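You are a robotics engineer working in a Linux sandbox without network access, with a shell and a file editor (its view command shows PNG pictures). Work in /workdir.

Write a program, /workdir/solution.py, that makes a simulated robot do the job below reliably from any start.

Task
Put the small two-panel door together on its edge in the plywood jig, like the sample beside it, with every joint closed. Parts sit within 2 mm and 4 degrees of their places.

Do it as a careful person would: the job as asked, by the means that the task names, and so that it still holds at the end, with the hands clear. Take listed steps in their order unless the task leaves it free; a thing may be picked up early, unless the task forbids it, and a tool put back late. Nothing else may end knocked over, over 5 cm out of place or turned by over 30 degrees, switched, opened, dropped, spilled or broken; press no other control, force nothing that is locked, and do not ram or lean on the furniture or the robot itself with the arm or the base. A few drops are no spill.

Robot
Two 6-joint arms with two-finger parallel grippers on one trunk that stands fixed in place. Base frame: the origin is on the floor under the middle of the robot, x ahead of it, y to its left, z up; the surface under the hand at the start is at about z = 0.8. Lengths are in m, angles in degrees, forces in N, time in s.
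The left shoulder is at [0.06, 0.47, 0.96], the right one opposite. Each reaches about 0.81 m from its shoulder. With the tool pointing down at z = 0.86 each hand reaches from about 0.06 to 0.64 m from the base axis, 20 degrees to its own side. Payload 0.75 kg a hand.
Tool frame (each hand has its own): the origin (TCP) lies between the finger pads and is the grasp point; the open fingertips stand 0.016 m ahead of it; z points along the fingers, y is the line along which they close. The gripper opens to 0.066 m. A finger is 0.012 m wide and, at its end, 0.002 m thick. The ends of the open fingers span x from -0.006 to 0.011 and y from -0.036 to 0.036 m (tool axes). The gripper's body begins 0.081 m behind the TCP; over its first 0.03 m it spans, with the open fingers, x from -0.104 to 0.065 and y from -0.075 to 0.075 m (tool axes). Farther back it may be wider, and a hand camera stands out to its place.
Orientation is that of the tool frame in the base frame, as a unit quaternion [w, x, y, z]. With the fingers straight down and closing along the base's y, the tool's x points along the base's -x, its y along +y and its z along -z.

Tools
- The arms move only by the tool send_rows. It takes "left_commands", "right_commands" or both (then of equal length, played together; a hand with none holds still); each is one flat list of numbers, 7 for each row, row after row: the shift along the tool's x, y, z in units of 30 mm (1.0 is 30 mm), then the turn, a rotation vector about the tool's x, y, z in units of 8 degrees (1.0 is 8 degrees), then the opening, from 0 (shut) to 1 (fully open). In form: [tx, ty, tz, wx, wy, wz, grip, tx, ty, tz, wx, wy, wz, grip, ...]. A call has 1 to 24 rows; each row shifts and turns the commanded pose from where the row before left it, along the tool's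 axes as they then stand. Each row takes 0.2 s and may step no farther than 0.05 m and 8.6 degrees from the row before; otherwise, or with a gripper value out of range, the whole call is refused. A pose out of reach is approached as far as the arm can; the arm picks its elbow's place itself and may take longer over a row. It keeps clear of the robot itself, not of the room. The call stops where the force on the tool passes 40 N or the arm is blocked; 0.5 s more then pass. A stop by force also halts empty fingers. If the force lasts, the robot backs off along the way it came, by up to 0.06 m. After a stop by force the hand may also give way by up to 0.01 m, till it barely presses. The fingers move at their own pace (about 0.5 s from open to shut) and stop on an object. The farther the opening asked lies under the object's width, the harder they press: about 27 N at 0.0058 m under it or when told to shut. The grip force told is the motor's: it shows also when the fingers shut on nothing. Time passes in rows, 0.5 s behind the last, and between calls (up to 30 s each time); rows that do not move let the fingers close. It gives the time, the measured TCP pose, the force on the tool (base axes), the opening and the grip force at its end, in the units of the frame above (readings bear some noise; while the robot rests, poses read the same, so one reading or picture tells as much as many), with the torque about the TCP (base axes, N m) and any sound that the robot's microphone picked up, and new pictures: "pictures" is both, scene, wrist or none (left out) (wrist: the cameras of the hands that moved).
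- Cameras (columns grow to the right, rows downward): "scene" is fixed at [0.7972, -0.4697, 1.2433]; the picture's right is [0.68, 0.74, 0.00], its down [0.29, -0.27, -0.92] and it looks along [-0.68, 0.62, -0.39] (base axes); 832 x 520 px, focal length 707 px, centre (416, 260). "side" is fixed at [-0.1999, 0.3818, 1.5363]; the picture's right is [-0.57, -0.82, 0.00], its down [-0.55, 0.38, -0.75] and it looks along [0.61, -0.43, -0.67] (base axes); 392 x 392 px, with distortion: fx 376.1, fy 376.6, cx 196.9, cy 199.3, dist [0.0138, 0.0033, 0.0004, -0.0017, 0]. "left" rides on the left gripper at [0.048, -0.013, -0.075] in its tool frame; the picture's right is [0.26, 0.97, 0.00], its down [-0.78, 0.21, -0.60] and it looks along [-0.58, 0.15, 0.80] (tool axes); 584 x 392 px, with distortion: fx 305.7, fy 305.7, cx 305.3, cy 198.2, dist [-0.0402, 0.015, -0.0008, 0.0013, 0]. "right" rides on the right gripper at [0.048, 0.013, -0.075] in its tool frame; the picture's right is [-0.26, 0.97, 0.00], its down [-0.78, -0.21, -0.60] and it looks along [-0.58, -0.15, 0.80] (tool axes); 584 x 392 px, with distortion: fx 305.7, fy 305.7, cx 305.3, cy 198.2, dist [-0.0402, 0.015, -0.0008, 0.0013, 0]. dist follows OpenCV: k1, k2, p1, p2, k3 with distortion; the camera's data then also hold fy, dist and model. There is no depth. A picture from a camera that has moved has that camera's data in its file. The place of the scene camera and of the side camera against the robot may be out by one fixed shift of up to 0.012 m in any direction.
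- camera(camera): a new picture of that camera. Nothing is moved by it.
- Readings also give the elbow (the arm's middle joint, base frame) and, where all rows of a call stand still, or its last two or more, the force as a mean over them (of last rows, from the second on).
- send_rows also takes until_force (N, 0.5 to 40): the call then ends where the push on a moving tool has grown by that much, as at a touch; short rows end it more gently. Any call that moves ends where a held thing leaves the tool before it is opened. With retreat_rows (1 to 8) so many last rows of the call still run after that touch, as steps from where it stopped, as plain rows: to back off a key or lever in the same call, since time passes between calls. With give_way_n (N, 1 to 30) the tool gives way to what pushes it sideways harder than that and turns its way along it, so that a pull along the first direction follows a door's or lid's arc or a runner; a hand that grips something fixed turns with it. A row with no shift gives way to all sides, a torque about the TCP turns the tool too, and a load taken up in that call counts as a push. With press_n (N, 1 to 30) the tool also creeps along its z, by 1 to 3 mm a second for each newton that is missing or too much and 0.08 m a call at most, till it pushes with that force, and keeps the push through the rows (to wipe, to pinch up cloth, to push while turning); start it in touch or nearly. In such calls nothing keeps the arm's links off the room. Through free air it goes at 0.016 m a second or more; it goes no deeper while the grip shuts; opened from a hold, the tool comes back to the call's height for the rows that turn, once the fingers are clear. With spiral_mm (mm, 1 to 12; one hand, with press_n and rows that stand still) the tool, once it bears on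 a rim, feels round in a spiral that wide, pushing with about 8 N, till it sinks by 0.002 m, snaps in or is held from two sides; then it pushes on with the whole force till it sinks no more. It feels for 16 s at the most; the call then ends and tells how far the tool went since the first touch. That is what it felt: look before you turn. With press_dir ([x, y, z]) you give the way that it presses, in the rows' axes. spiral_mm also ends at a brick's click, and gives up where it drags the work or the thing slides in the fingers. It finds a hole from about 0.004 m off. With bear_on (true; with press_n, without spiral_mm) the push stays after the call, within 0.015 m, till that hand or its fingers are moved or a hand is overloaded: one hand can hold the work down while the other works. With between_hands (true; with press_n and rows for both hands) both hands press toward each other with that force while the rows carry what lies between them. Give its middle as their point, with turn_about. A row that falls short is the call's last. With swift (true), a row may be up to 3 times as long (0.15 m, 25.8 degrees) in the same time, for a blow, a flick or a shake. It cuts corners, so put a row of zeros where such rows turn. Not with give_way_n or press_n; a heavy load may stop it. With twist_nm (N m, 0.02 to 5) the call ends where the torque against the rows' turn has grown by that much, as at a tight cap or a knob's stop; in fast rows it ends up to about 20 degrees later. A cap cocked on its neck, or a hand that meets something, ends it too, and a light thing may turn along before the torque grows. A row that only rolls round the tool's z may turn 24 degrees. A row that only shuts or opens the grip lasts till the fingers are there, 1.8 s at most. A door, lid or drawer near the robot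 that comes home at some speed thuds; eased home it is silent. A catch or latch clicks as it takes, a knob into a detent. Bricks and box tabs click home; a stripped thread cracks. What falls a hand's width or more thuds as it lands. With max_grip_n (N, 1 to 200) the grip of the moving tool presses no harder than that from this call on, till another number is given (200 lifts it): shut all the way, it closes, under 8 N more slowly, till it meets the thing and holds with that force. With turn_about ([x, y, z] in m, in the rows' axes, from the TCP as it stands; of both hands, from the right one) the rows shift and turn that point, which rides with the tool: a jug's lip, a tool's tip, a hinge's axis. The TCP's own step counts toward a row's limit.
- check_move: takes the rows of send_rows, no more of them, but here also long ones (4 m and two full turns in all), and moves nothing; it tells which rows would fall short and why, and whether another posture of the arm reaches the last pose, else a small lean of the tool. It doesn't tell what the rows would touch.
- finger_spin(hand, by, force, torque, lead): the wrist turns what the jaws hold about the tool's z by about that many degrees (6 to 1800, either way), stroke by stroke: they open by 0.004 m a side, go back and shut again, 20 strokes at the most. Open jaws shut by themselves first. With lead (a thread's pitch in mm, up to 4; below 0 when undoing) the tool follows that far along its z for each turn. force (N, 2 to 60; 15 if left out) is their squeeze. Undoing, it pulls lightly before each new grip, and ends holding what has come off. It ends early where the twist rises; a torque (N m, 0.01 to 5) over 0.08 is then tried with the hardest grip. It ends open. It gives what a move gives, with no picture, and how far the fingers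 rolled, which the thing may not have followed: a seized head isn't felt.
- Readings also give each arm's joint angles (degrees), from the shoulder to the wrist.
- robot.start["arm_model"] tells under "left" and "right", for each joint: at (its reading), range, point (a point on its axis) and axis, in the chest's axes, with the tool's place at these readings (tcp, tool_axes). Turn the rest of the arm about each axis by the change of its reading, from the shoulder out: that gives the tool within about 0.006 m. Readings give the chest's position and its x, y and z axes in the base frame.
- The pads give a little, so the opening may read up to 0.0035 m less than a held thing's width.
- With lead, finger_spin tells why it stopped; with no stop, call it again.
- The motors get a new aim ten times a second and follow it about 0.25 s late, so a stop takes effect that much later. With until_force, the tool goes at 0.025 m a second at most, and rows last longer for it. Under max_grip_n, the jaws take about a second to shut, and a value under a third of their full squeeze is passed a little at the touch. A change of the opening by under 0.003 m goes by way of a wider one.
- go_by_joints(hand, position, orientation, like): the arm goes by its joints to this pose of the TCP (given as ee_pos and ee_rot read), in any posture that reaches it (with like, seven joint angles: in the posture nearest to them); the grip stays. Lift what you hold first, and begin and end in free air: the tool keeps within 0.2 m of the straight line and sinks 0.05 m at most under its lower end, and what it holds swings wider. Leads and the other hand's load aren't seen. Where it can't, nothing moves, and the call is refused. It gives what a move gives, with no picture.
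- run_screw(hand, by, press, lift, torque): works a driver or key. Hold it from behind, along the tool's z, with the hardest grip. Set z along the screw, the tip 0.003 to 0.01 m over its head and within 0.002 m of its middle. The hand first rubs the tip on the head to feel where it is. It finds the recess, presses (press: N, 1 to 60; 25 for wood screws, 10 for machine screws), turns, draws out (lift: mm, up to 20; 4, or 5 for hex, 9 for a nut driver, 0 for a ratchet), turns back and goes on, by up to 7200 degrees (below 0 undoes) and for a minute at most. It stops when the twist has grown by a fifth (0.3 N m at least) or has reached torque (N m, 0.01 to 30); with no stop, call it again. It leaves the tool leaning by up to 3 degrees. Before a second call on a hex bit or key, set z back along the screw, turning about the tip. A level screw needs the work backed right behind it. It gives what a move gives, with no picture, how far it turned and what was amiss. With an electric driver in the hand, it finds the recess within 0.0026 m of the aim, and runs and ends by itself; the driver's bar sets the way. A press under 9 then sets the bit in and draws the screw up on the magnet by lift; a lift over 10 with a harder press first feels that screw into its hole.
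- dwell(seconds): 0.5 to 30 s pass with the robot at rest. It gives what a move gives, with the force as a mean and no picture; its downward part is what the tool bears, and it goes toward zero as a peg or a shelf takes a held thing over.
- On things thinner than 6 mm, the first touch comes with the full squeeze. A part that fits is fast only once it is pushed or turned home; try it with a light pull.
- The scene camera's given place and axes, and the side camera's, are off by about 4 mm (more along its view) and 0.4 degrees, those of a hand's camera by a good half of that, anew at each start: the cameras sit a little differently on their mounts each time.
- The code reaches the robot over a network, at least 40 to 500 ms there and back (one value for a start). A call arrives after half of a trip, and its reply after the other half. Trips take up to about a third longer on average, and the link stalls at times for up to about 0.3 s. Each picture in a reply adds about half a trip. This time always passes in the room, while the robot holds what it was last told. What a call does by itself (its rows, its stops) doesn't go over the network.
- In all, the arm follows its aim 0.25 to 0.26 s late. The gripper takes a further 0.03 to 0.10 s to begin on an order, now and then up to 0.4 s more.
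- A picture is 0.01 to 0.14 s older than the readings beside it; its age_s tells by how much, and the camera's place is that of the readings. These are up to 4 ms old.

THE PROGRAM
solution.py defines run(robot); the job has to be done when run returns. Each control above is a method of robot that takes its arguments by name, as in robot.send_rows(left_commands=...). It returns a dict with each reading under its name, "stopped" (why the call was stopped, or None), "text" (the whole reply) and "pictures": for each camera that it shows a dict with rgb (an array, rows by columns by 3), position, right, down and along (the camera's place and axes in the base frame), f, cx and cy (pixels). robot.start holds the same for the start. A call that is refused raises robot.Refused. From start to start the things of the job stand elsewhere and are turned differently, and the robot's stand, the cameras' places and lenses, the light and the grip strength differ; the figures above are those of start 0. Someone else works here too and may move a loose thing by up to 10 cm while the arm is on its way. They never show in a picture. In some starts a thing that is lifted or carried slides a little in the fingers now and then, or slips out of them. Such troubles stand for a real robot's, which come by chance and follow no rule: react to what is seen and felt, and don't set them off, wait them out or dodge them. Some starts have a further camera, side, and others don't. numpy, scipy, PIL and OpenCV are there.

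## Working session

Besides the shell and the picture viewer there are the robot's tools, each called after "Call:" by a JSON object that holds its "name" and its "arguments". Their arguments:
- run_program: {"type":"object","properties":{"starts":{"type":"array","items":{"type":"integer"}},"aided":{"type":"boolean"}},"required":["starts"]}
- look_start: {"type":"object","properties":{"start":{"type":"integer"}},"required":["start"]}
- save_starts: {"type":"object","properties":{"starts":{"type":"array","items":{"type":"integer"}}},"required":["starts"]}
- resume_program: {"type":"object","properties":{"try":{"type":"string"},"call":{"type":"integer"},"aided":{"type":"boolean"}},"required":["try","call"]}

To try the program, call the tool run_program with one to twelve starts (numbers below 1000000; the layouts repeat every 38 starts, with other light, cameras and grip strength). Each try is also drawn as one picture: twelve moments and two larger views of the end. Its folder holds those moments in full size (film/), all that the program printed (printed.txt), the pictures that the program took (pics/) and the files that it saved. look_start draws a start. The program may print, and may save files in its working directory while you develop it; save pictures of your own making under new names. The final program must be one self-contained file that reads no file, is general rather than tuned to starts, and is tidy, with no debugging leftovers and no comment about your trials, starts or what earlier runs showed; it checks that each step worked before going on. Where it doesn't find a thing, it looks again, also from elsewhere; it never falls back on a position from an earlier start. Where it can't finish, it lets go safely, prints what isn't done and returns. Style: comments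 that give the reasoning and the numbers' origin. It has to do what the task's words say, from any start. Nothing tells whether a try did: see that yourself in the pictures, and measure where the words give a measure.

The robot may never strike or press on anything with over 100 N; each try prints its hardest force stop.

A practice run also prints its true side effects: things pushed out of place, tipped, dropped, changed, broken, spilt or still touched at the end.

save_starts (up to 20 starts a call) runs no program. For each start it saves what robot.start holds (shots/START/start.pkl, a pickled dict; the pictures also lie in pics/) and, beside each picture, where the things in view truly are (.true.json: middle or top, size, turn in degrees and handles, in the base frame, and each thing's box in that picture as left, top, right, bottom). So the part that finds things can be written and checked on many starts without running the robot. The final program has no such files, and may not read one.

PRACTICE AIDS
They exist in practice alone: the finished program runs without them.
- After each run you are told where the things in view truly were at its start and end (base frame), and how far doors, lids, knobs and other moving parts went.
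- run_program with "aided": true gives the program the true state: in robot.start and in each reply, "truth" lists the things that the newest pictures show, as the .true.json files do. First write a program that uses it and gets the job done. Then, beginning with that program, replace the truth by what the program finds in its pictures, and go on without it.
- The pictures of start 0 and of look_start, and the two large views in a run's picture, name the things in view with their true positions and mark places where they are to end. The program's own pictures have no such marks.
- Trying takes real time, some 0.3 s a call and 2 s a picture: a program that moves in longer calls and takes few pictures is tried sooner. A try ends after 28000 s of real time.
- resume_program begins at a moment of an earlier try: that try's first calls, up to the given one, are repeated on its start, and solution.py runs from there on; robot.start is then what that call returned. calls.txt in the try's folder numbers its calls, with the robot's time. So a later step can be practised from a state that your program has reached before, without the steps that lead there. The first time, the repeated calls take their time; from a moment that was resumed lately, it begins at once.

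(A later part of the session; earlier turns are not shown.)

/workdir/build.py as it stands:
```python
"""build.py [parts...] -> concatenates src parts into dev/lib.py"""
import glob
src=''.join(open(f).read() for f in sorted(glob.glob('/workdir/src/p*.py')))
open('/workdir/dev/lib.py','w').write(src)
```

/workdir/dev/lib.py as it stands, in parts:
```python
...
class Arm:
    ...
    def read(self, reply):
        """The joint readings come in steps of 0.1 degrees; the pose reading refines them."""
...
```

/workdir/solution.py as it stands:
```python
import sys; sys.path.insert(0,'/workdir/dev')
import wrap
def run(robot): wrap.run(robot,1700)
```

```bash
cd /workdir; cat src/p9*.py
```

```text
# --------------------------------------------------------------------------------------
# Taking, handing over, putting in and letting go
# --------------------------------------------------------------------------------------

# Fingers that stand closer than half the thinnest part hold nothing.
EMPTY = 2.5 * MM
# The pads give, so the gap may read this much under the width of what they hold.
GIVE = 3.5 * MM


def slips(part):
    """How a part moves in the fingers: it slides along the pads, and above all it pivots."""
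    pivot = np.r_[np.cross(EY, part.local[:3, 3] - PINCH), EY] * 3 * DEG
    return np.r_[np.diag(np.r_[MM, 0.3 * MM, MM, np.full(3, 0.7 * DEG)]), [pivot]]


def see_load(cell, arm, views, size=1.0):
    part = arm.load
    if arm.gap < EMPTY:
        raise Setback(f"the {part.name} has slipped out of the {arm.side} hand")
    if arm.gap > arm.width - GIVE:
        return cell.track(part, views, slips(part) * size, or_colour=True)
    # It has slid so far that the fingers have closed on a tongue or a tenon.
    found = cell.track(part, views, slips(part) * 8)
    arm.width = arm.gap if found else arm.width
    return found


def close_on(cell, arm, part, G, width):
    """Brings the hand before the part, sees that it is there, and takes hold of it."""
    giver = arm.mate if arm.mate.load is part else None
    before, obstacles = backed(part.T @ G, APPROACH), cell.obstacles() + arm.mate.solids()
    # The wider the fingers stand, the more of the part the hand's camera sees between them.
    arm.opening = next((gap for gap in np.linspace(OPEN, width + 2 * PLAY, 4)
                        if distance(apply(before, finger_points(gap)), obstacles).min() > 8 * MM),
                       width + 2 * PLAY)
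    views = cell.views(cell.travel(arm, arm.reading_for(before), pictures="both"))
    if not (see_load(cell, giver, views) if giver else cell.still_there(part, views)):
        raise Setback(f"the {part.name} is not where it was")
    weigh_grooves(cell, part, views)
    goal = part.T @ G
    if np.linalg.norm(step_to(arm.T, backed(goal, APPROACH))[:3]) > 15 * MM:
        raise Setback(f"the {part.name} has moved")
    arm.set_fingers(width + 2 * PLAY)
    arm.slide(backed(goal, 0.8 * APPROACH), goal, pace=8 * MM)
    # Off the middle, one finger would shove the part before the other meets it.
    if (np.abs(step_to(arm.T, goal)[:3] @ goal[:3, :3]) > np.array([2.5, 1.5, 2]) * MM).any():
        arm.slide(goal)
    trace("grasp", part, arm.side, step_to(arm.T, goal)[:3] @ goal[:3, :3] * 1000, goal[:3, 2], apply(G, PINCH[None]) * 1000, width * 1000)
    arm.set_fingers(0)
    if not -GIVE < arm.gap - width < 3 * MM:
        let_go(arm)
        if not giver:
            cell.lose(part)
        raise Setback(f"the {arm.side} hand missed the {part.name}")
    part.attach(arm.tool)
    part.fade(1, slips(part))
    arm.load, arm.width = part, width


def let_go(arm):
    """Opens the fingers a little, and draws them back the way they came."""
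    if arm.load and arm.load.parent is arm.tool:
        arm.load.attach(None)
    arm.load = None
    if arm.opening == 0:
        arm.set_fingers(arm.gap + 2 * PLAY + MM)
    arm.slide(backed(arm.T, APPROACH), pace=8 * MM)


def lower_and_let_go(arm):
    """Goes straight down until the arm is held up, and lets go there. A step presses with 5 N."""
    for _ in range(30):
        height = arm.T[2, 3]
        arm.slide(moved(arm.T, -12 * MM * EZ), pace=6 * MM, free=False)
        if arm.T[2, 3] > height - 6 * MM:
            break
    let_go(arm)


def pick_up(cell, arm, part, G, width, rise):
    cell.park(arm.mate)
    close_on(cell, arm, part, G, width)
    # The slat lies on sticks. A part whose end reaches in under it is drawn out before it is lifted.
    under = 6 * MM - distance(apply(part.T, part.shape.skin), cell.furniture[1:2]).min()
    if under > 2 * MM:
        arm.slide(moved(arm.T, under * cell.fixtures[0].T[:3, 1]), pace=6 * MM, free=False)
    views = cell.views(arm.slide(moved(arm.T, rise * EZ), pictures="both"))
    found = see_load(cell, arm, views)
    # A part that hangs in the fingers no one knows how is not carried about. One that has
    # come out of a slot has had no room to turn.
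    if arm.gap < width - GIVE or not (found or part.snug):
        lower_and_let_go(arm)
        if part.snug:
            cell.lose(part)
        raise Setback(f"the {part.name} did not come up as it should")
    weigh_grooves(cell, part, views if found else [])
    part.snug = False


def show_side(cell, arm, side):
    """Turns one of the load's narrow sides to the scene camera, and looks for a groove in it."""
    part, view = arm.load, cell.view("scene", cell.robot.start["pictures"]["scene"])
    marks, T, eye = groove_marks(part, side)[0], free_poses(cell, 8000), view.T[:3, 3]
    X, Q = apply(T, marks), arm.reading_for(T @ inverse(part.local))
    facing = (unit(X.mean(1) - T[:, :3, 3]) * unit(eye - X.mean(1))).sum(1)
    cost = np.where((facing > 0.7) & (np.abs(view.project(X) / view.size - 0.5) < 0.47).all((1, 2)),
                    posture_cost(Q) + 0.5 * np.abs(Q - arm.q).max(1) + 8 * T[:, 2, 3], np.inf)
    cell.park(arm.mate)
    for k in cheapest(cost, 100):
        if arm.clearance(Q[k], arm.points(), cell.obstacles(part)) > 25 * MM \
                and in_sight(eye, X[k], cell.obstacles(part) + arm.solids(Q[k]) + arm.mate.solids()).mean() > 0.5:
            views = cell.views(cell.travel(arm, Q[k], pictures="both"))
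            if see_load(cell, arm, views):
                weigh_grooves(cell, part, views)
            return


def hand_over(cell, giver, taking):
    """Passes the load to the other hand, which takes one of the grasps `taking`."""
    part, taker = giver.load, giver.mate
    for k in cheapest(taking.costs + apart_cost(inverse(part.local), giver.width, taking), 12):
        place = meeting(cell, giver, part, taking.poses[k])
        if place is not None:
            break
    else:
        raise Setback(f"the hands find no way to pass the {part.name}")
    cell.park(taker)
    cell.travel(giver, place)
    close_on(cell, taker, part, taking.poses[k], taking.widths[k])
    let_go(giver)
    cell.park(giver)
    see_load(cell, taker, cell.look(taker))


def put_down(cell, arm, goal, lying):
    part = arm.load
    cell.park(arm.mate)
    cell.travel(arm, arm.reading_for(moved(goal, 40 * MM * EZ)))
    arm.slide(moved(goal, -2 * MM * EZ), pace=8 * MM, free=False)
    let_go(arm)
    part.put(lying, spread(1, 1))
    if not cell.track(part, cell.look(arm), spread(2, 2)):
        raise Setback(f"the {part.name} is not where it was put down")


def drag(cell, part, arm, G, shift):
    """Draws a part over the bench under the fingertips, which grip it better than the bench does.

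    It may lag, swing round or tip over on the way, so it has to be found anew afterwards.
    """
    trace("plan", "drag", part, arm.side, shift * 1000, (part.T @ G)[:3, 2], G[:3, 3] * 1000)
    cell.park(arm.mate)
    close_on(cell, arm, part, G, 0)
    goal = arm.T[:3, 3] + shift
    # Eleven millimetres too far down press with about 5 N. The arm then trails, and makes up for it.
    for gain in (1, 2):
        down = moved(arm.T, -11 * MM * EZ)
        arm.slide(down, moved(down, (goal - down[:3, 3]) * [gain, gain, 0]), pace=6 * MM, free=False)
        trace("dragged", (arm.T[:3, 3] - goal) * 1000)
    let_go(arm)
    cell.park(arm)
    cell.lose(part)


def withdraw(cell):
    """After a setback, gets bare fingers back from what they are at, and a load up out of it."""
    for arm in cell.arms:
        if arm.load and arm.gap < EMPTY:
            cell.lose(arm.load)
            arm.load = None
    for arm in sorted(cell.arms, key=lambda arm: arm.load is not None):
        obstacles = cell.obstacles(arm.load) + arm.mate.solids()
        with contextlib.suppress(Setback):
            if arm.load:
                rises = np.arange(16)[:, None] * 10 * MM * EZ
                free = distance(apply(moved(arm.T, rises), arm.points()), obstacles).min(1) > 4 * MM
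                arm.slide(moved(arm.T, rises[free.argmax()] + 10 * MM * EZ))
            elif arm.clearance(arm.q, arm.points(), obstacles) < 10 * MM:
                let_go(arm)


class Insertion:
    """Puts the load into its place, which has half a millimetre of play and a small lead-in.

    The joints stick and slip by a millimetre or so. So the part is lined up just above each
    opening until it happens to be right, and then lowered by the shoulder alone: the other
    joints stay stuck, and the part lands where it was aimed.
    """

    def __init__(self, cell, arm, seat, goal, neighbours):
        self.cell, self.arm, self.part, self.lookers = cell, arm, arm.load, [arm]
        self.seat, self.goal, self.neighbours = seat, goal, neighbours
        # The two lower corners, which have to find the openings.
        half = self.part.shape.half
        self.tips = np.array([[x, 0, -np.sign(goal()[2, 2]) * half[2]] for x in (-seat.span, seat.span)])

    def offsets(self):
        """Where the tips are against their final places."""
        return apply(self.part.T, self.tips) - apply(self.goal(), self.tips)

    def height(self):
        return self.offsets()[:, 2].mean()

    def tool_at(self, height, shift=0):
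        return moved(self.goal(), height * EZ + shift) @ inverse(self.part.local)

    def see(self, size=1.0):
        views = self.cell.look(*self.lookers)
        for part in self.neighbours:
            self.cell.track(part, views, spread(0.15, 0.2))
        found = see_load(self.cell, self.arm, views, size)
        trace("see", self.part, self.offsets().ravel() * 1000, self.doubt() * 1000)
        return found

    def doubt(self):
        """How well the tips' sideways place against the jig is known."""
        J = np.array([(self.part.jacobian(at) - self.cell.fixtures[0].jacobian(at))[:2]
                      for at in apply(self.part.T, self.tips)]).reshape(4, -1)
        return np.sqrt(np.diag(J @ self.cell.belief.P @ J.T).max())

    def call_observer(self):
        """Has the other hand look on, from where this one will not come.

        A panel shows its pose best face on and whole; any other part is watched from
        close by, and from across the scene camera's line of sight.
        """
        cell, arm, part, observer = self.cell, self.arm, self.part, self.arm.mate
        if part.shape is PANEL:
            target, near, best = part.T[:3, 3], 0.2, part.T[:3, 1]
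        else:
            target, near = apply(part.T, self.tips).mean(0), 0.15
            best = unit(np.cross(target - cell.scene.T[:3, 3], EZ))
        later = [solid for back in (0, APPROACH) for solid in arm.solids(arm.reading_for(backed(self.tool_at(0), back)))]
        Q = cell.viewpoints(observer, target, near, 0.33, 30 * MM)
        Q = Q[observer.clearance(Q, gripper_points(OPEN), later) > 30 * MM][:150]
        marks = np.r_[apply(part.T, part.shape.core), apply(part.T, part.shape.corners)]
        solids, worth = cell.solids(part) + arm.solids(), []
        for tool in observer.pose_at(Q):
            camera = tool @ observer.camera.local
            eye, local = camera[:3, 3], apply(inverse(camera), marks)
            seen = (np.abs(local[:, :2]) < local[:, 2:] * [0.85, 0.55]).all(1) \
                & in_sight(eye, marks, solids + [(gripper_boxes(OPEN), tool)])
            worth.append(seen.mean() ** 2 * (0.4 + abs(unit(eye - target) @ best)) / np.linalg.norm(eye - target))
        for k in np.argsort(worth)[:-4:-1]:
            if (path := cell.route(observer, Q[k], 25 * MM)) is not None:
                observer.follow(path)
                self.lookers = [arm, observer]
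                trace("observer", worth[k], len(Q), (observer.camera.T[:3, 3] - target) * 1000)
                return

    def enter(self, level, shift):
        """Lines the tips up over the opening at that height, and tries whether they go in."""
        arm = self.arm
        shoulder = arm.base.T[:3, 3]
        swing = np.cross(arm.base.T[:3, :3] @ links(arm.q + arm.joints.offsets)[3][1],
                         apply(self.goal(), self.tips).mean(0) + level * EZ - shoulder)
        drift = swing / -swing[2] * [1, 1, 0]
        for tolerance in np.array([0.6, 0.7, 0.9, 1.2, np.inf]) * MM:
            offsets = self.offsets()
            above = offsets[:, 2:] - level
            miss = np.abs(offsets + drift * (above + MM) - shift)[:, :2].max()
            if miss < tolerance and (tolerance == np.inf or above.max() < 9 * MM):
                break
            arm.slide(self.tool_at(level + 4.5 * MM, shift - drift * 5.5 * MM), pace=6 * MM)
        # Eight millimetres too far make about 4 N, too little to turn the part in the fingers.
        arm.follow([arm.q + np.eye(6)[1] * (above.mean() + 8 * MM) / -swing[2]], 4 * MM, free=False)
        trace("peck", self.part, level * 1000, tolerance * 1000, miss * 1000, above.ravel() * 1000, (self.height() - level) * 1000)
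        return self.height() < level - 2.5 * MM

    def push_home(self):
        """Lowers the part in steps that press with 10 N at most, and jiggles it where it catches."""
        arm, stalls = self.arm, 0
        for _ in range(12):
            target = max(self.height() - 22 * MM, -5 * MM)
            arm.slide(self.tool_at(target), pace=5 * MM, free=False)
            if self.height() > max(target + 7 * MM, 2 * MM):
                stalls += 1
                target = self.height() - 8 * MM
                sways = [way * size * (1.5 + stalls) * MM for way in (EX, EY) for size in (1, -1)]
                arm.slide(*[self.tool_at(target, sway) for sway in sways + [0]], pace=4 * MM, free=False)
            trace("push", self.part, target * 1000, self.offsets().ravel() * 1000, stalls)
            if self.height() < 2 * MM or stalls > 2:
                break

    def is_in(self, slack):
        """Whether both tips are within `slack` of their depth.

        A stile or rail that catches turns in the fingers, which only pictures show. A panel
        has no room for that, and little of it shows; so for it the arm's word is enough.
        """
        def within(depth):
            return self.offsets()[:, 2].max() < depth and np.abs(self.offsets()[:, :2]).max() < 4 * MM

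        return (self.part.shape is PANEL and within(2.5 * MM)) or (self.see() and within(slack))

    def run(self, begun):
        """Ends with the part home and still held. If `begun`, it stands in its seat already."""
        arm, cell, seat, top = self.arm, self.cell, self.seat, self.seat.levels[0]
        cell.park(arm.mate)
        if not begun:
            cell.travel(arm, arm.reading_for(self.tool_at(top + 16 * MM)))
        if self.part.shape is PANEL:
            self.call_observer()
        jams = 0
        for attempt in range(10):
            found = self.see()
            # Where it doesn't go in, the pictures may mislead; then they are taken from elsewhere.
            if not found or attempt % 3 == 2 or (len(self.lookers) == 1 and self.doubt() > 0.5 * MM):
                self.call_observer()
                if not self.see(0.3 if found else 1):
                    raise Setback(f"the {self.part.name} is not to be made out in the hand")
            # Should the pictures be out by the same amount each time, chance makes up for it.
            shift = cell.rng.normal(size=3) * [1, 1, 0] * 0.15 * MM * min(attempt, 5)
            if (begun and attempt == 0) or all(self.enter(level, shift) for level in seat.levels):
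                self.push_home()
                if self.is_in(seat.slack + jams * MM):
                    return
                jams += 1
            arm.slide(moved(arm.T, max(top + 7 * MM - self.offsets()[:, 2].min(), 5 * MM) * EZ), pace=6 * MM)
            if jams > 2:
                break
        # It may be a groove that is not where it was thought to be.
        for part in [self.part] + self.neighbours:
            part.grooves = part.grooves.clip(-1, 1)
        raise Setback(f"the {self.part.name} does not go in")
```

```bash
cd /workdir; cat src/pa*.py
```

```text
# --------------------------------------------------------------------------------------
# The job
# --------------------------------------------------------------------------------------

# A part's place in a fixture's axes. Parts go in by stages. `levels` are the heights over the
# place at which the part meets an opening, with tips `span` to either side of its middle.
# A part that is caught somewhere stands 7 mm proud or more; within `slack` it is home.
Seat = collections.namedtuple("Seat", "name stage kind turn fixture place levels span slack")
*SEATS, FAR_SLOT, NEAR_SLOT = [
    Seat(*head, tuple(np.multiply(place, MM)), tuple(np.multiply(levels, MM)), span * MM, slack * MM)
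    for *head, place, levels, span, slack in (
        ("bottom stile", 0, STILE, 0, 0, (0, 0, 29.5), (15.6,), 125, 2.5),
        ("cross rail", 1, CROSS_RAIL, 0, 0, (0, 0, 97), (19,), 9, 3),
        ("left rail", 1, END_RAIL, 3, 0, (112.5, 0, 97), (19,), 9, 3),
        ("right rail", 1, END_RAIL, 0, 0, (-112.5, 0, 97), (19,), 9, 3),
        ("left panel", 2, PANEL, 0, 0, (56, 0, 96.5), (127, 108), 45, 4.5),
        ("right panel", 2, PANEL, 0, 0, (-56, 0, 96.5), (127, 108), 45, 4.5),
        ("top stile", 3, STILE, 1, 0, (0, 0, 164.6), (19,), 112, 1.5),
        ("racked panel", 0, PANEL, 0, 1, (0, -28, 61.5), (31.8, 19.5), 45, 9),
        ("racked panel", 0, PANEL, 0, 1, (0, 28, 61.5), (31.8, 19.5), 45, 9))]
# What a handover costs in the units of the grasp costs.
HANDOVER = 3.0


def nearest_turn(part, T):
    """Of the turns that leave the part the same, the one that brings the pose T nearest to it."""
    return min(SYMMETRIES.get(part.kind, HALF_TURNS), key=lambda turn: np.linalg.norm(step_to(T @ turn, part.T)[3:]))


def misfit(part, T):
    return step_to(T @ nearest_turn(part, T), part.T)


class Job:
    def __init__(self, robot):
        self.cell, self.seated, self.redone = Cell(robot), {}, collections.Counter()
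        self.unsure, self.inspected = True, False
        # How many more times the part in hand is taken to its seat before it is put away.
        self.chances = 0

    # ---- What lies where

    def begin(self):
        cell = self.cell
        set_up(cell)
        kinds = [("stile", STILE_BLANK)] * 2 + [("rail", RAIL_BLANK)] * 3
        cell.lost = [Thing(cell.belief, name, blank, np.eye(4), spread(0, 0)) for name, blank in kinds]
        # The panels are looked for in the two slots of their rack first.
        for slot in (FAR_SLOT, NEAR_SLOT):
            cell.parts.append(Thing(cell.belief, "panel", PANEL, np.eye(4), spread(0, 0)))
            self.assume_in(cell.parts[-1], slot, np.eye(4))

    def take_stock(self, plan):
        """Looks things over: checks the known parts, searches for the others, reviews the seats."""
        cell = self.cell
        views = survey(cell, plan)
        for part in list(cell.parts):
            if not cell.still_there(part, views):
                cell.lose(part)
        # A part that slips as it is lifted or put in mostly falls back into its slot.
        for seat in self.open_seats() + [FAR_SLOT, NEAR_SLOT]:
            for part in [part for part in cell.lost if part.name in seat.name][:1]:
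                self.assume_in(part, seat, np.eye(4))
                part.fade(1, spread(1.5, 1.5))
                confirm(cell, part, views)
        find_parts(cell, views)
        if cell.lost:
            views += survey(cell, outskirts(cell))
            find_parts(cell, views)
        for part in cell.parts:
            weigh_grooves(cell, part, views)
        sort_parts(cell)
        self.seated = {seat: part for seat, part in self.seated.items()
                       if part in cell.parts and part.snug and self.is_begun(part, seat)}
        # Nothing is built on a missing bottom stile, and the top one goes on last.
        if SEATS[0] not in self.seated:
            self.seated = {}
        elif len(self.seated) < len(SEATS) or not self.will_do(self.seated[SEATS[-1]], SEATS[-1]):
            self.seated.pop(SEATS[-1], None)
        trace("stock", cell.parts, cell.lost, [seat.name for seat in self.seated])

    def place_of(self, seat):
        """The seat's pose; the door stands where the bottom stile has come to lie in the jig."""
        base = self.cell.fixtures[seat.fixture].T
        if seat.stage and SEATS[0] in self.seated:
            play = np.array([MM, MM, 0, 0, 0, 0.45 * DEG])
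            base = nudge(base, misfit(self.seated[SEATS[0]], self.place_of(SEATS[0])).clip(-play, play))
        return base @ pose(p=seat.place) @ HALF_TURNS[seat.turn]

    def assume_in(self, part, seat, turn):
        """Takes the part to stand in the seat, give or take its play, until pictures say more."""
        fixture = self.cell.fixtures[seat.fixture]
        part.put(inverse(fixture.T) @ self.place_of(seat) @ turn, spread(0.5, 0.4), fixture)
        part.attach(None)
        part.snug = True

    def is_begun(self, part, seat):
        """Whether the part stands in the seat, if proud or leaning as far as the jig lets it."""
        step = np.abs(misfit(part, self.place_of(seat)))
        return part.kind is seat.kind and step[:2].max() < 4 * MM + 0.13 * seat.place[2] \
            and step[2] < 10 * MM and step[3:].max() < 10 * DEG

    def is_home(self, part, seat):
        step = misfit(part, self.place_of(seat))
        proud = step[2] + abs(step[3:] @ self.place_of(seat)[:3, 1]) * seat.span
        return max(proud, *np.abs(step[:2]) - 0.5 * MM) < seat.slack and np.abs(step[3:]).max() < 4 * DEG

    def will_do(self, part, seat):
        """A part that still isn't home after two more goes is left so."""
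        return self.is_home(part, seat) or (self.redone[seat] >= 2 and self.is_begun(part, seat))

    def open_seats(self):
        empty = [seat for seat in SEATS if seat not in self.seated]
        return [seat for seat in empty if seat.stage == empty[0].stage]

    def loose_parts(self):
        return [part for part in self.cell.parts if part not in self.seated.values()]

    def in_the_way(self, part, T, rise, margin):
        """The loose parts that the part would come near on its way up from the pose T."""
        swept = [(part.shape.bulk, moved(T, height * EZ)) for height in np.arange(5 * MM, rise, 8 * MM)]
        return [other for other in self.loose_parts() if other is not part
                and distance(apply(other.T, other.shape.skin), swept).min() < margin]

    # ---- Choosing what to do

    def lift_for(self, part):
        """Enough to get the part out of whatever it stands in."""
        x, y, _ = np.abs(apply(inverse(self.cell.fixtures[0].T), part.T[None, :3, 3])[0])
        return 135 * MM if part.shape is PANEL and x < 0.13 and y < 0.02 else LIFT

    def taking_costs(self, arm, part, lenient):
        return holding_costs(self.cell, arm, part, grasps(part.kind), self.lift_for(part), lenient)

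    def cornered(self, parts):
        """Those of the parts that no hand will get at once the door stands beside them."""
        with self.cell.keeping_off(SAMPLE.bulk), self.cell.without(self.cell.parts):
            return [part for part in parts if not in_reach(self.cell, part)]

    def placing_costs(self, arm, part, seat, choice, lenient=0):
        """For each of the part's like poses in the seat, and each grasp."""
        return np.array([reach_cost(self.cell, arm, part, self.place_of(seat) @ turn @ choice.poses,
                                    choice.widths, seat.levels[0] + 16 * MM, lenient)
                         for turn in SYMMETRIES[part.kind]])

    def onward(self, arm, part, seats):
        """Grasps for the arm to take the part over with: such as place it, else such as pass it back."""
        choice = grasps(part.kind)
        placing = np.min([self.placing_costs(arm, part, seat, choice).min(0) for seat in seats], 0)
        return joined([some(choice, choice.costs + placing, 200, self.cell.rng),
                       some(choice, choice.costs + 8, 100, self.cell.rng)])

    def best_start(self, part, seat, lenient):
        """The cheapest way to pick the part up for the seat: its cost, the arm and the grasp."""
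        choice, best = grasps(part.kind), (np.inf, None, None, None)
        taking = {arm: self.taking_costs(arm, part, lenient) for arm in self.cell.arms}
        for arm, cost in taking.items():
            # Chance keeps a grasp that has failed from being tried over and over.
            cost = cost + self.placing_costs(arm, part, seat, choice).min(0) + self.cell.rng.uniform(0, 0.2, len(cost))
            if cost.min() < best[0]:
                best = cost.min(), arm, choice.poses[cost.argmin()], choice.widths[cost.argmin()]
        for arm, cost in taking.items():
            if cost.min() + HANDOVER + 0.5 < best[0]:
                onward = self.onward(arm.mate, part, [seat])
                for G, width, first in zip(*some(choice, cost, 14, self.cell.rng)):
                    total = first + HANDOVER + min(20, (onward.costs + apart_cost(G, width, onward)).min())
                    if total < best[0]:
                        best = total, arm, G, width
        return best

    def advance(self, seats):
        """Takes up a part for one of these seats, or one that is or will be in the way."""
        cell, loose, self.chances = self.cell, self.loose_parts(), 2
        pairs = [(seat, part) for seat, part in itertools.product(seats, loose) if part.kind is seat.kind]
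        if not pairs:
            raise Setback(f"no {seats[0].name} is to be found")
        for seat, part in pairs:
            if self.is_begun(part, seat):
                return self.settle(part, seat)
        # The bottom stile stands too low to corner anything, so rails may wait for their turn.
        cornered = self.cornered([part for part in loose if not part.snug and (seats[0].stage or part.kind is STILE)])
        if any(map(self.draw_clear, cornered)):
            return None
        cornered = [part for part in cornered if in_reach(cell, part, 2)]
        for lenient in (0, 2):
            options = []
            for seat, part in pairs:
                blocking = self.in_the_way(part, part.T, LIFT, -MM) \
                    + self.in_the_way(part, self.place_of(seat), seat.levels[0] + 30 * MM, 3 * MM)
                with cell.without(blocking):
                    cost, *start = self.best_start(part, seat, lenient)
                blocking = blocking or [other for other in cornered if other is not part]
                options.append((cost + 4 * len(blocking), seat, part, start, blocking))
            cost, seat, part, (arm, G, width), blocking = min(options, key=lambda option: option[0])
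            trace("plan", seat.name, part, cost, arm and arm.side, blocking, cornered)
            if np.isfinite(cost):
                if blocking:
                    return self.take_away(max(blocking, key=lambda other: other.T[2, 3]))
                return pick_up(cell, arm, part, G, width, self.lift_for(part))
        return self.open_up(part, seat)

    def open_up(self, part, seat):
        """No hand gets at the part: moves it, or what hinders the hands, even out of a like seat."""
        cell = self.cell
        if self.draw_clear(part):
            return None
        others = [other for other in self.loose_parts() if other is not part and not other.snug] \
            + [other for taken, other in self.seated.items() if taken.stage == seat.stage]
        others.sort(key=lambda other: distance(apply(other.T, other.shape.skin), [part.solid], 1).min())
        for count in range(1, len(others) + 1):
            with cell.without(others[:count]):
                helps = in_reach(cell, part, 2) or drag_plan(cell, part)
            if helps:
                return self.take_away(others[count - 1])
        raise Setback(f"no hand gets at the {part.name}")

    def plain_grasps(self, part, count):
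        """The best few ways to take hold of the part, wherever it is to go: cost, arm, grasp, width."""
        for lenient in (0, 2):
            starts = [(cost, arm, G, width) for arm in self.cell.arms for G, width, cost in zip(*some(
                grasps(part.kind), self.taking_costs(arm, part, lenient), count, self.cell.rng))]
            if starts:
                return sorted(starts, key=lambda start: start[0])
        raise Setback(f"no hand gets at the {part.name}")

    # ---- Doing it

    def draw_clear(self, part):
        """Drags the part to where a hand can take it up, if it needs that; says whether it did."""
        plan = drag_plan(self.cell, part)
        if plan:
            drag(self.cell, part, *plan)
            self.unsure = True
        return bool(plan)

    def take_away(self, part):
        """Picks up a part that is in the way, if possible so that it can be put down as it is held."""
        if self.draw_clear(part):
            return
        _, arm, G, width = min(self.plain_grasps(part, 5), key=lambda start: start[0] + min(
            10, resting_place(self.cell, start[1], part, *start[2:])[0]))
        self.seated, self.chances = {seat: other for seat, other in self.seated.items() if other is not part}, 0
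        pick_up(self.cell, arm, part, G, width, self.lift_for(part))

    def put_away(self, arm):
        """Lays the load on the bench. A panel goes back into its rack: flat, no hand could take it."""
        cell, part = self.cell, arm.load
        if part.shape is PANEL:
            return self.deliver(arm, [slot for slot in (FAR_SLOT, NEAR_SLOT) if not any(
                self.is_begun(other, slot) for other in cell.parts if other is not part)])
        for _ in range(3):
            cost, *place = resting_place(cell, arm, part, inverse(part.local), arm.width)
            if np.isfinite(cost):
                return put_down(cell, arm, *place)
            hand_over(cell, arm, grasps(part.kind))
            arm = arm.mate
        raise Setback(f"no place is found for the {part.name}")

    def identify(self, arm):
        """Makes sure which part the load is, and which way round."""
        part = arm.load
        for _ in range(4):
            if part.shape is not part.kind:
                show_side(self.cell, arm, (1, -1)[(np.abs(part.grooves) + self.cell.rng.random(2)).argmin()])
                sort_parts(self.cell)

    def deliver(self, arm, seats):
        """Puts the load into one of these seats, by way of the other hand if need be."""
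        part = arm.load
        for _ in range(4):
            held = Grasps(inverse(part.local)[None], np.array([arm.width]), None)
            costs = np.array([self.placing_costs(arm, part, seat, held, lenient=2)[:, 0] for seat in seats])
            trace("deliver", arm.side, [seat.name for seat in seats], costs.ravel())
            if np.isfinite(costs.min()):
                seat, turn = np.unravel_index(costs.argmin(), costs.shape)
                return self.insert(arm, seats[seat], SYMMETRIES[part.kind][turn], begun=False)
            hand_over(self.cell, arm, self.onward(arm.mate, part, seats))
            arm = arm.mate
        raise Setback(f"no hand can bring the {part.name} to its place")

    def settle(self, part, seat):
        """Takes hold of a part that stands in its seat but isn't home, and eases it home."""
        trace("plan", "settle", seat.name, part)
        if self.will_do(part, seat):
            self.seated[seat], part.snug = part, True
            return
        self.redone[seat] += 1
        _, arm, G, width = self.plain_grasps(part, 1)[0]
        self.cell.park(arm.mate)
        close_on(self.cell, arm, part, G, width)
        self.chances = 1
        self.insert(arm, seat, nearest_turn(part, self.place_of(seat)), begun=True)

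    def insert(self, arm, seat, turn, begun):
        cell, part = self.cell, arm.load
        neighbours = [other for below, other in self.seated.items() if below.stage == min(seat.stage - 1, 1)]
        insertion = Insertion(cell, arm, seat, lambda: self.place_of(seat) @ turn, neighbours)
        insertion.run(begun)
        let_go(arm)
        self.assume_in(part, seat, turn)
        if not cell.still_there(part, cell.look(*insertion.lookers)):
            raise Setback(f"the {seat.name} has not stayed in its place")
        if seat in SEATS and self.will_do(part, seat):
            self.seated[seat] = part
        trace("placed", seat.name, part, seat in self.seated)

    def inspect(self):
        """The top stile lies down on the rails' shoulders only if every joint under it is closed."""
        cell, top = self.cell, self.seated[SEATS[-1]]
        if not (cell.still_there(top, survey(cell, round_the_door(cell))) and self.will_do(top, SEATS[-1])):
            raise Setback("the door is not square and closed")
        self.inspected = True

    def next_step(self):
        """Does whatever is due; gives False when nothing is."""
        cell = self.cell
        holder = next((arm for arm in cell.arms if arm.load), None)
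        if holder:
            self.chances -= 1
            sort_parts(cell)
            if self.chances >= 0:
                self.identify(holder)
            seats = [seat for seat in self.open_seats() if seat.kind is holder.load.kind]
            if seats and self.chances >= 0:
                self.deliver(holder, seats)
            else:
                self.put_away(holder)
        elif self.unsure:
            self.take_stock(whole_bench(cell))
            self.unsure = False
        elif self.open_seats():
            self.inspected = False
            self.advance(self.open_seats())
        elif not self.inspected:
            self.inspect()
        else:
            return False
        return True

    def work(self):
        """A clean job takes 16 steps; a dozen setbacks mean that it will not get done."""
        setbacks = 0
        for _ in range(80):
            try:
                if not self.next_step():
                    return
            except Setback as setback:
                print(f"Setback: {setback}.")
                trace("SETBACK", setback)
                withdraw(self.cell)
                self.unsure, setbacks = True, setbacks + 1
                if setbacks > 12:
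                    return

    def finish(self):
        """Leaves the hands empty and clear, and says what is not done."""
        cell = self.cell
        for arm in cell.arms * 2:
            try:
                if arm.load:
                    self.put_away(arm)
            except Setback:
                withdraw(cell)
        for arm in cell.arms:
            with contextlib.suppress(Setback):
                if arm.load:
                    lower_and_let_go(arm)
                cell.park(arm)
        missing = [seat.name for seat in SEATS if seat not in self.seated
                   or (seat is SEATS[-1] and not self.is_home(self.seated[seat], seat))]
        print(f"Not done; not in place: {', '.join(missing)}." if missing else "The door is together.")


def run(robot):
    job = Job(robot)
    try:
        job.begin()
    except Setback as setback:
        print(f"Nothing is done: {setback}.")
        return
    job.work()
    job.finish()
```

```bash
cd /workdir; python build.py; python finalize.py; cp solution.py solution_fallback3.py; python -c "import ast;ast.parse(open('solution.py').read())"; python -m pyflakes solution.py 2>&1 | head; grep -n "open(\|import\|trace\|\.name" solution.py | head -40; cat dev/wrap.py
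```

```text
2359 lines, longest 127
python3.13: No module named pyflakes
13:import collections
14:import contextlib
15:import functools
16:import itertools
18:import cv2
19:import numpy as np
20:from scipy.spatial.transform import Rotation
437:        self.name, self.shape, self.kind, self.blank = name, shape, shape, shape
1452:Grasps = collections.namedtuple("Grasps", "poses widths costs")
1682:        raise Setback(f"the {part.name} has slipped out of the {arm.side} hand")
1701:        raise Setback(f"the {part.name} is not where it was")
1705:        raise Setback(f"the {part.name} has moved")
1716:        raise Setback(f"the {arm.side} hand missed the {part.name}")
1757:        raise Setback(f"the {part.name} did not come up as it should")
1788:        raise Setback(f"the hands find no way to pass the {part.name}")
1805:        raise Setback(f"the {part.name} is not where it was put down")
1967:                    raise Setback(f"the {self.part.name} is not to be made out in the hand")
1981:        raise Setback(f"the {self.part.name} does not go in")
1991:Seat = collections.namedtuple("Seat", "name stage kind turn fixture place levels span slack")
2045:            for part in [part for part in cell.lost if part.name in seat.name][:1]:
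2158:            raise Setback(f"no {seats[0].name} is to be found")
2196:        raise Setback(f"no hand gets at the {part.name}")
2205:        raise Setback(f"no hand gets at the {part.name}")
2238:        raise Setback(f"no place is found for the {part.name}")
2259:        raise Setback(f"no hand can bring the {part.name} to its place")
2281:            raise Setback(f"the {seat.name} has not stayed in its place")
2346:        missing = [seat.name for seat in SEATS if seat not in self.seated
"""Runs the job with logging, overlays, a record of replies and a watchdog."""
import os; os.environ['OPENBLAS_NUM_THREADS']='1'
import shutil, traceback
from dev import *
S=dict(job=None,robot=None,n=0,draw=True)
def fmt(w):
    if isinstance(w,Thing): return '%s#%d'%(w.name,w.span.start//6)
    if isinstance(w,list): return '['+' '.join(fmt(x) for x in w)+']'
    return '%.2f'%w if isinstance(w,float) else str(w)
def in_jig(T): return inverse(S['job'].cell.fixtures[0].T)@T
NAMES={'stile':('door stile',),'rail':('end rail','cross rail'),'panel':('raised panel',)}
def where(part):
    T=in_jig(part.T); r=S['robot']; out='at %s rv %s'%(T[:3,3]*1000,Rotation.from_matrix(T[:3,:3]).as_rotvec()/DEG)
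    ts=[t for t in (r.last.get('truth') or []) if t['name'] in NAMES[part.name]]
    if ts and S.get('jig') is not None:
        P=[(inverse(S['jig'])@tpose(t)) for t in ts]; k=np.argmin([np.linalg.norm(p[:3,3]-T[:3,3]) for p in P])
        out+=' ERR %s true yaw %s tilt %s est tilt %.1f'%((T[:3,3]-P[k][:3,3])*1000,ts[k]['yaw'],ts[k]['tilt'],np.degrees(np.arccos(np.clip(T[2,2],-1,1))))
    return out
def groove_truth(part,side):
    ts=[t for t in (S['robot'].last.get('truth') or []) if t['name'] in NAMES[part.name]]
    if not ts or S.get('jig') is None: return ''
    T=S['jig']@in_jig(part.T); t=min(ts,key=lambda t:np.linalg.norm(T[:3,3]-t['centre']))
    return 'TRUE %s yaw %s tilt %s axis %s'%(t['name'],t['yaw'],t['tilt'],side*T[:3,2 if part.name=='stile' else 0])
def tr(*a):
    r=S['robot']; extra=''
    if a[0]=='track': a=(a[0],a[1],'/'.join('%.2f'%v for v in a[2]),'' if a[3] else 'LOST','col',float(a[4]))
    if a[0]=='candidate' and a[2]<.55 or a[0]=='located' and a[3]==20: return
    if a[0]=='groove': extra=groove_truth(a[1],a[2])
    if a[0] in('track','placed'): extra=where([w for w in a if isinstance(w,Thing)][0])
    if a[0]=='stock': extra=''.join('\n      %s %s %s %s'%(fmt(p),[k for k,v in vars(lib).items() if v is p.kind][0]+'?'*(p.kind is not p.shape),getattr(p,'grooves',''),where(p)) for p in a[1])
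    log('%3d %5.0f'%(r.n,r.last.get('t',0)),*map(fmt,a),extra)
class Recorder:
    def __init__(s,robot):
        s.robot,s.start,s.Refused,s.n,s.last=robot,robot.start,robot.Refused,0,robot.start; s.keep('start',{},robot.start)
    def keep(s,name,kw,o):
        if S.get('replay'): return
        o=dict(o,pictures={k:{a:b for a,b in p.items() if a!='rgb'} for k,p in (o.get('pictures') or {}).items()})
        pickle.dump((name,kw,o),open('rec.pkl','ab'))
    def __getattr__(s,name):
        def f(**kw):
            o=getattr(s.robot,name)(**kw); s.n+=1; s.keep(name,kw,o); s.last=dict(o,t=o.get('t',s.last.get('t',0)),truth=o.get('truth') or (None if o.get('pictures') else s.last.get('truth')))
            if o.get('stopped'): tr('STOPPED',o['stopped'],o['text'][:300].replace('\n',' | '))
            elif 'thud' in o['text'] or 'sound' in o['text']: tr('SOUND',[l for l in o['text'].split('\n') if 'thud' in l or 'sound' in l])
            return o
        return f
def hook():
    lib.trace=tr
    _v=Cell.view
    def view(s,name,picture):
        v=_v(s,name,picture); v.rgb=picture['rgb']; v.name=name; v.n=S['robot'].n; return v
    Cell.view=view
    _t=Cell.track
    def track(s,part,views,*a,**k):
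        o=_t(s,part,views,*a,**k)
        if S['draw'] and len(views)<4:
            os.makedirs('ov',exist_ok=True)
            for v in views: cv2.imwrite('ov/%03d_%s.jpg'%(v.n,v.name),draw(v,v.rgb,s.fixtures+s.parts,2,hidden=False),[cv2.IMWRITE_JPEG_QUALITY,85])
        return o
    Cell.track=track
    _i=Job.__init__
    def init(s,robot): S['job']=s; _i(s,robot)
    Job.__init__=init
def far_first():
    _b=Job.best_start
    def best_start(s,part,seat,lenient):
        o=_b(s,part,seat,lenient)
        if seat is SEATS[0] and abs(in_jig(part.T)[1,3])<.1: o=(o[0]+30,*o[1:])
        return o
    Job.best_start=best_start
def start_number(): return int(os.getcwd().split('start')[-1])
def run(robot,limit=1500):
    if not S.get('replay'): watchdog(limit); shutil.copy('/workdir/dev/lib.py','lib_used.py')
    S['robot']=robot=Recorder(robot); hook(); t0=time.process_time()
    tj=[t for t in robot.start.get('truth') or [] if t['name']=='sample door']
    if tj: S['jig']=pose(rot(90*DEG*EZ),(tj[0]['centre'][0]-.045,tj[0]['centre'][1]-.3,.8))
    try: lib.run(robot)
    except Exception: log(traceback.format_exc()); raise
    finally: tr('END cpu',time.process_time()-t0)
def drop_panel(which):
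    """Lets the which-th carried panel fall somewhere along a travel."""
    rn=np.random.default_rng(start_number()); _t=Cell.travel; st=dict(seen=[],done=False,bad=0)
    def travel(s,arm,goal,margin=25*MM,pictures=None):
        p=arm.load
        if p and p.shape is PANEL and not st['done']:
            if p not in st['seen']: st['seen'].append(p)
            path=s.route(arm,goal,margin) if len(st['seen'])==which else None
            if path is not None:
                st['done']=True; path=np.array([arm.q,*path]); f=rn.uniform(.15,.95)*(len(path)-1); k=int(f)
                arm.follow([*path[1:k+1],path[k]+(f-k)*(path[k+1]-path[k])]); tr('plan DROP',in_jig(p.T)[:3,3]*1000)
                try: arm.set_fingers(30*MM)
                except Setback: pass
                arm.set_fingers(0); raise Setback('dropped on purpose')
        return _t(s,arm,goal,margin,pictures)
    Cell.travel=travel
    _w=lib.withdraw
    def withdraw(cell):
        _w(cell); st['bad']+=st['done']
        if st['bad']>4: Job.next_step=lambda s:False
    lib.withdraw=withdraw
def drop_behind(stage,which):
    """Lets the which-th part of that stage fall behind its seat."""
    rn=np.random.default_rng(start_number()); _r=Insertion.run; st=dict(seen=[],done=False)
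    def run(s,begun):
        if s.seat.stage==stage and s.seat in SEATS and not st['done'] and not begun:
            if s.part not in st['seen']: st['seen'].append(s.part)
            if len(st['seen'])>=which:
                c,arm=s.cell,s.arm; c.park(arm.mate)
                for k in range(60):
                    off=c.fixtures[0].T[:3,:3]@np.array([rn.uniform(-50,50),-rn.uniform(65-k*.7,75-k*.7),0])*MM
                    q=arm.reading_for(s.tool_at(s.seat.levels[0]+16*MM-(rn.uniform(0,.06) if stage==3 else 0),off))
                    if leeway(q)>0 and arm.clearance(q,arm.points(),c.obstacles(s.part))>8*MM:
                        st['done']=True; c.travel(arm,q); tr('plan DROP',s.part,in_jig(s.part.T)[:3,3]*1000)
                        try: arm.set_fingers(arm.gap+12*MM)
                        except Setback: pass
                        arm.set_fingers(0); raise Setback('dropped on purpose')
        return _r(s,begun)
    Insertion.run=run
```

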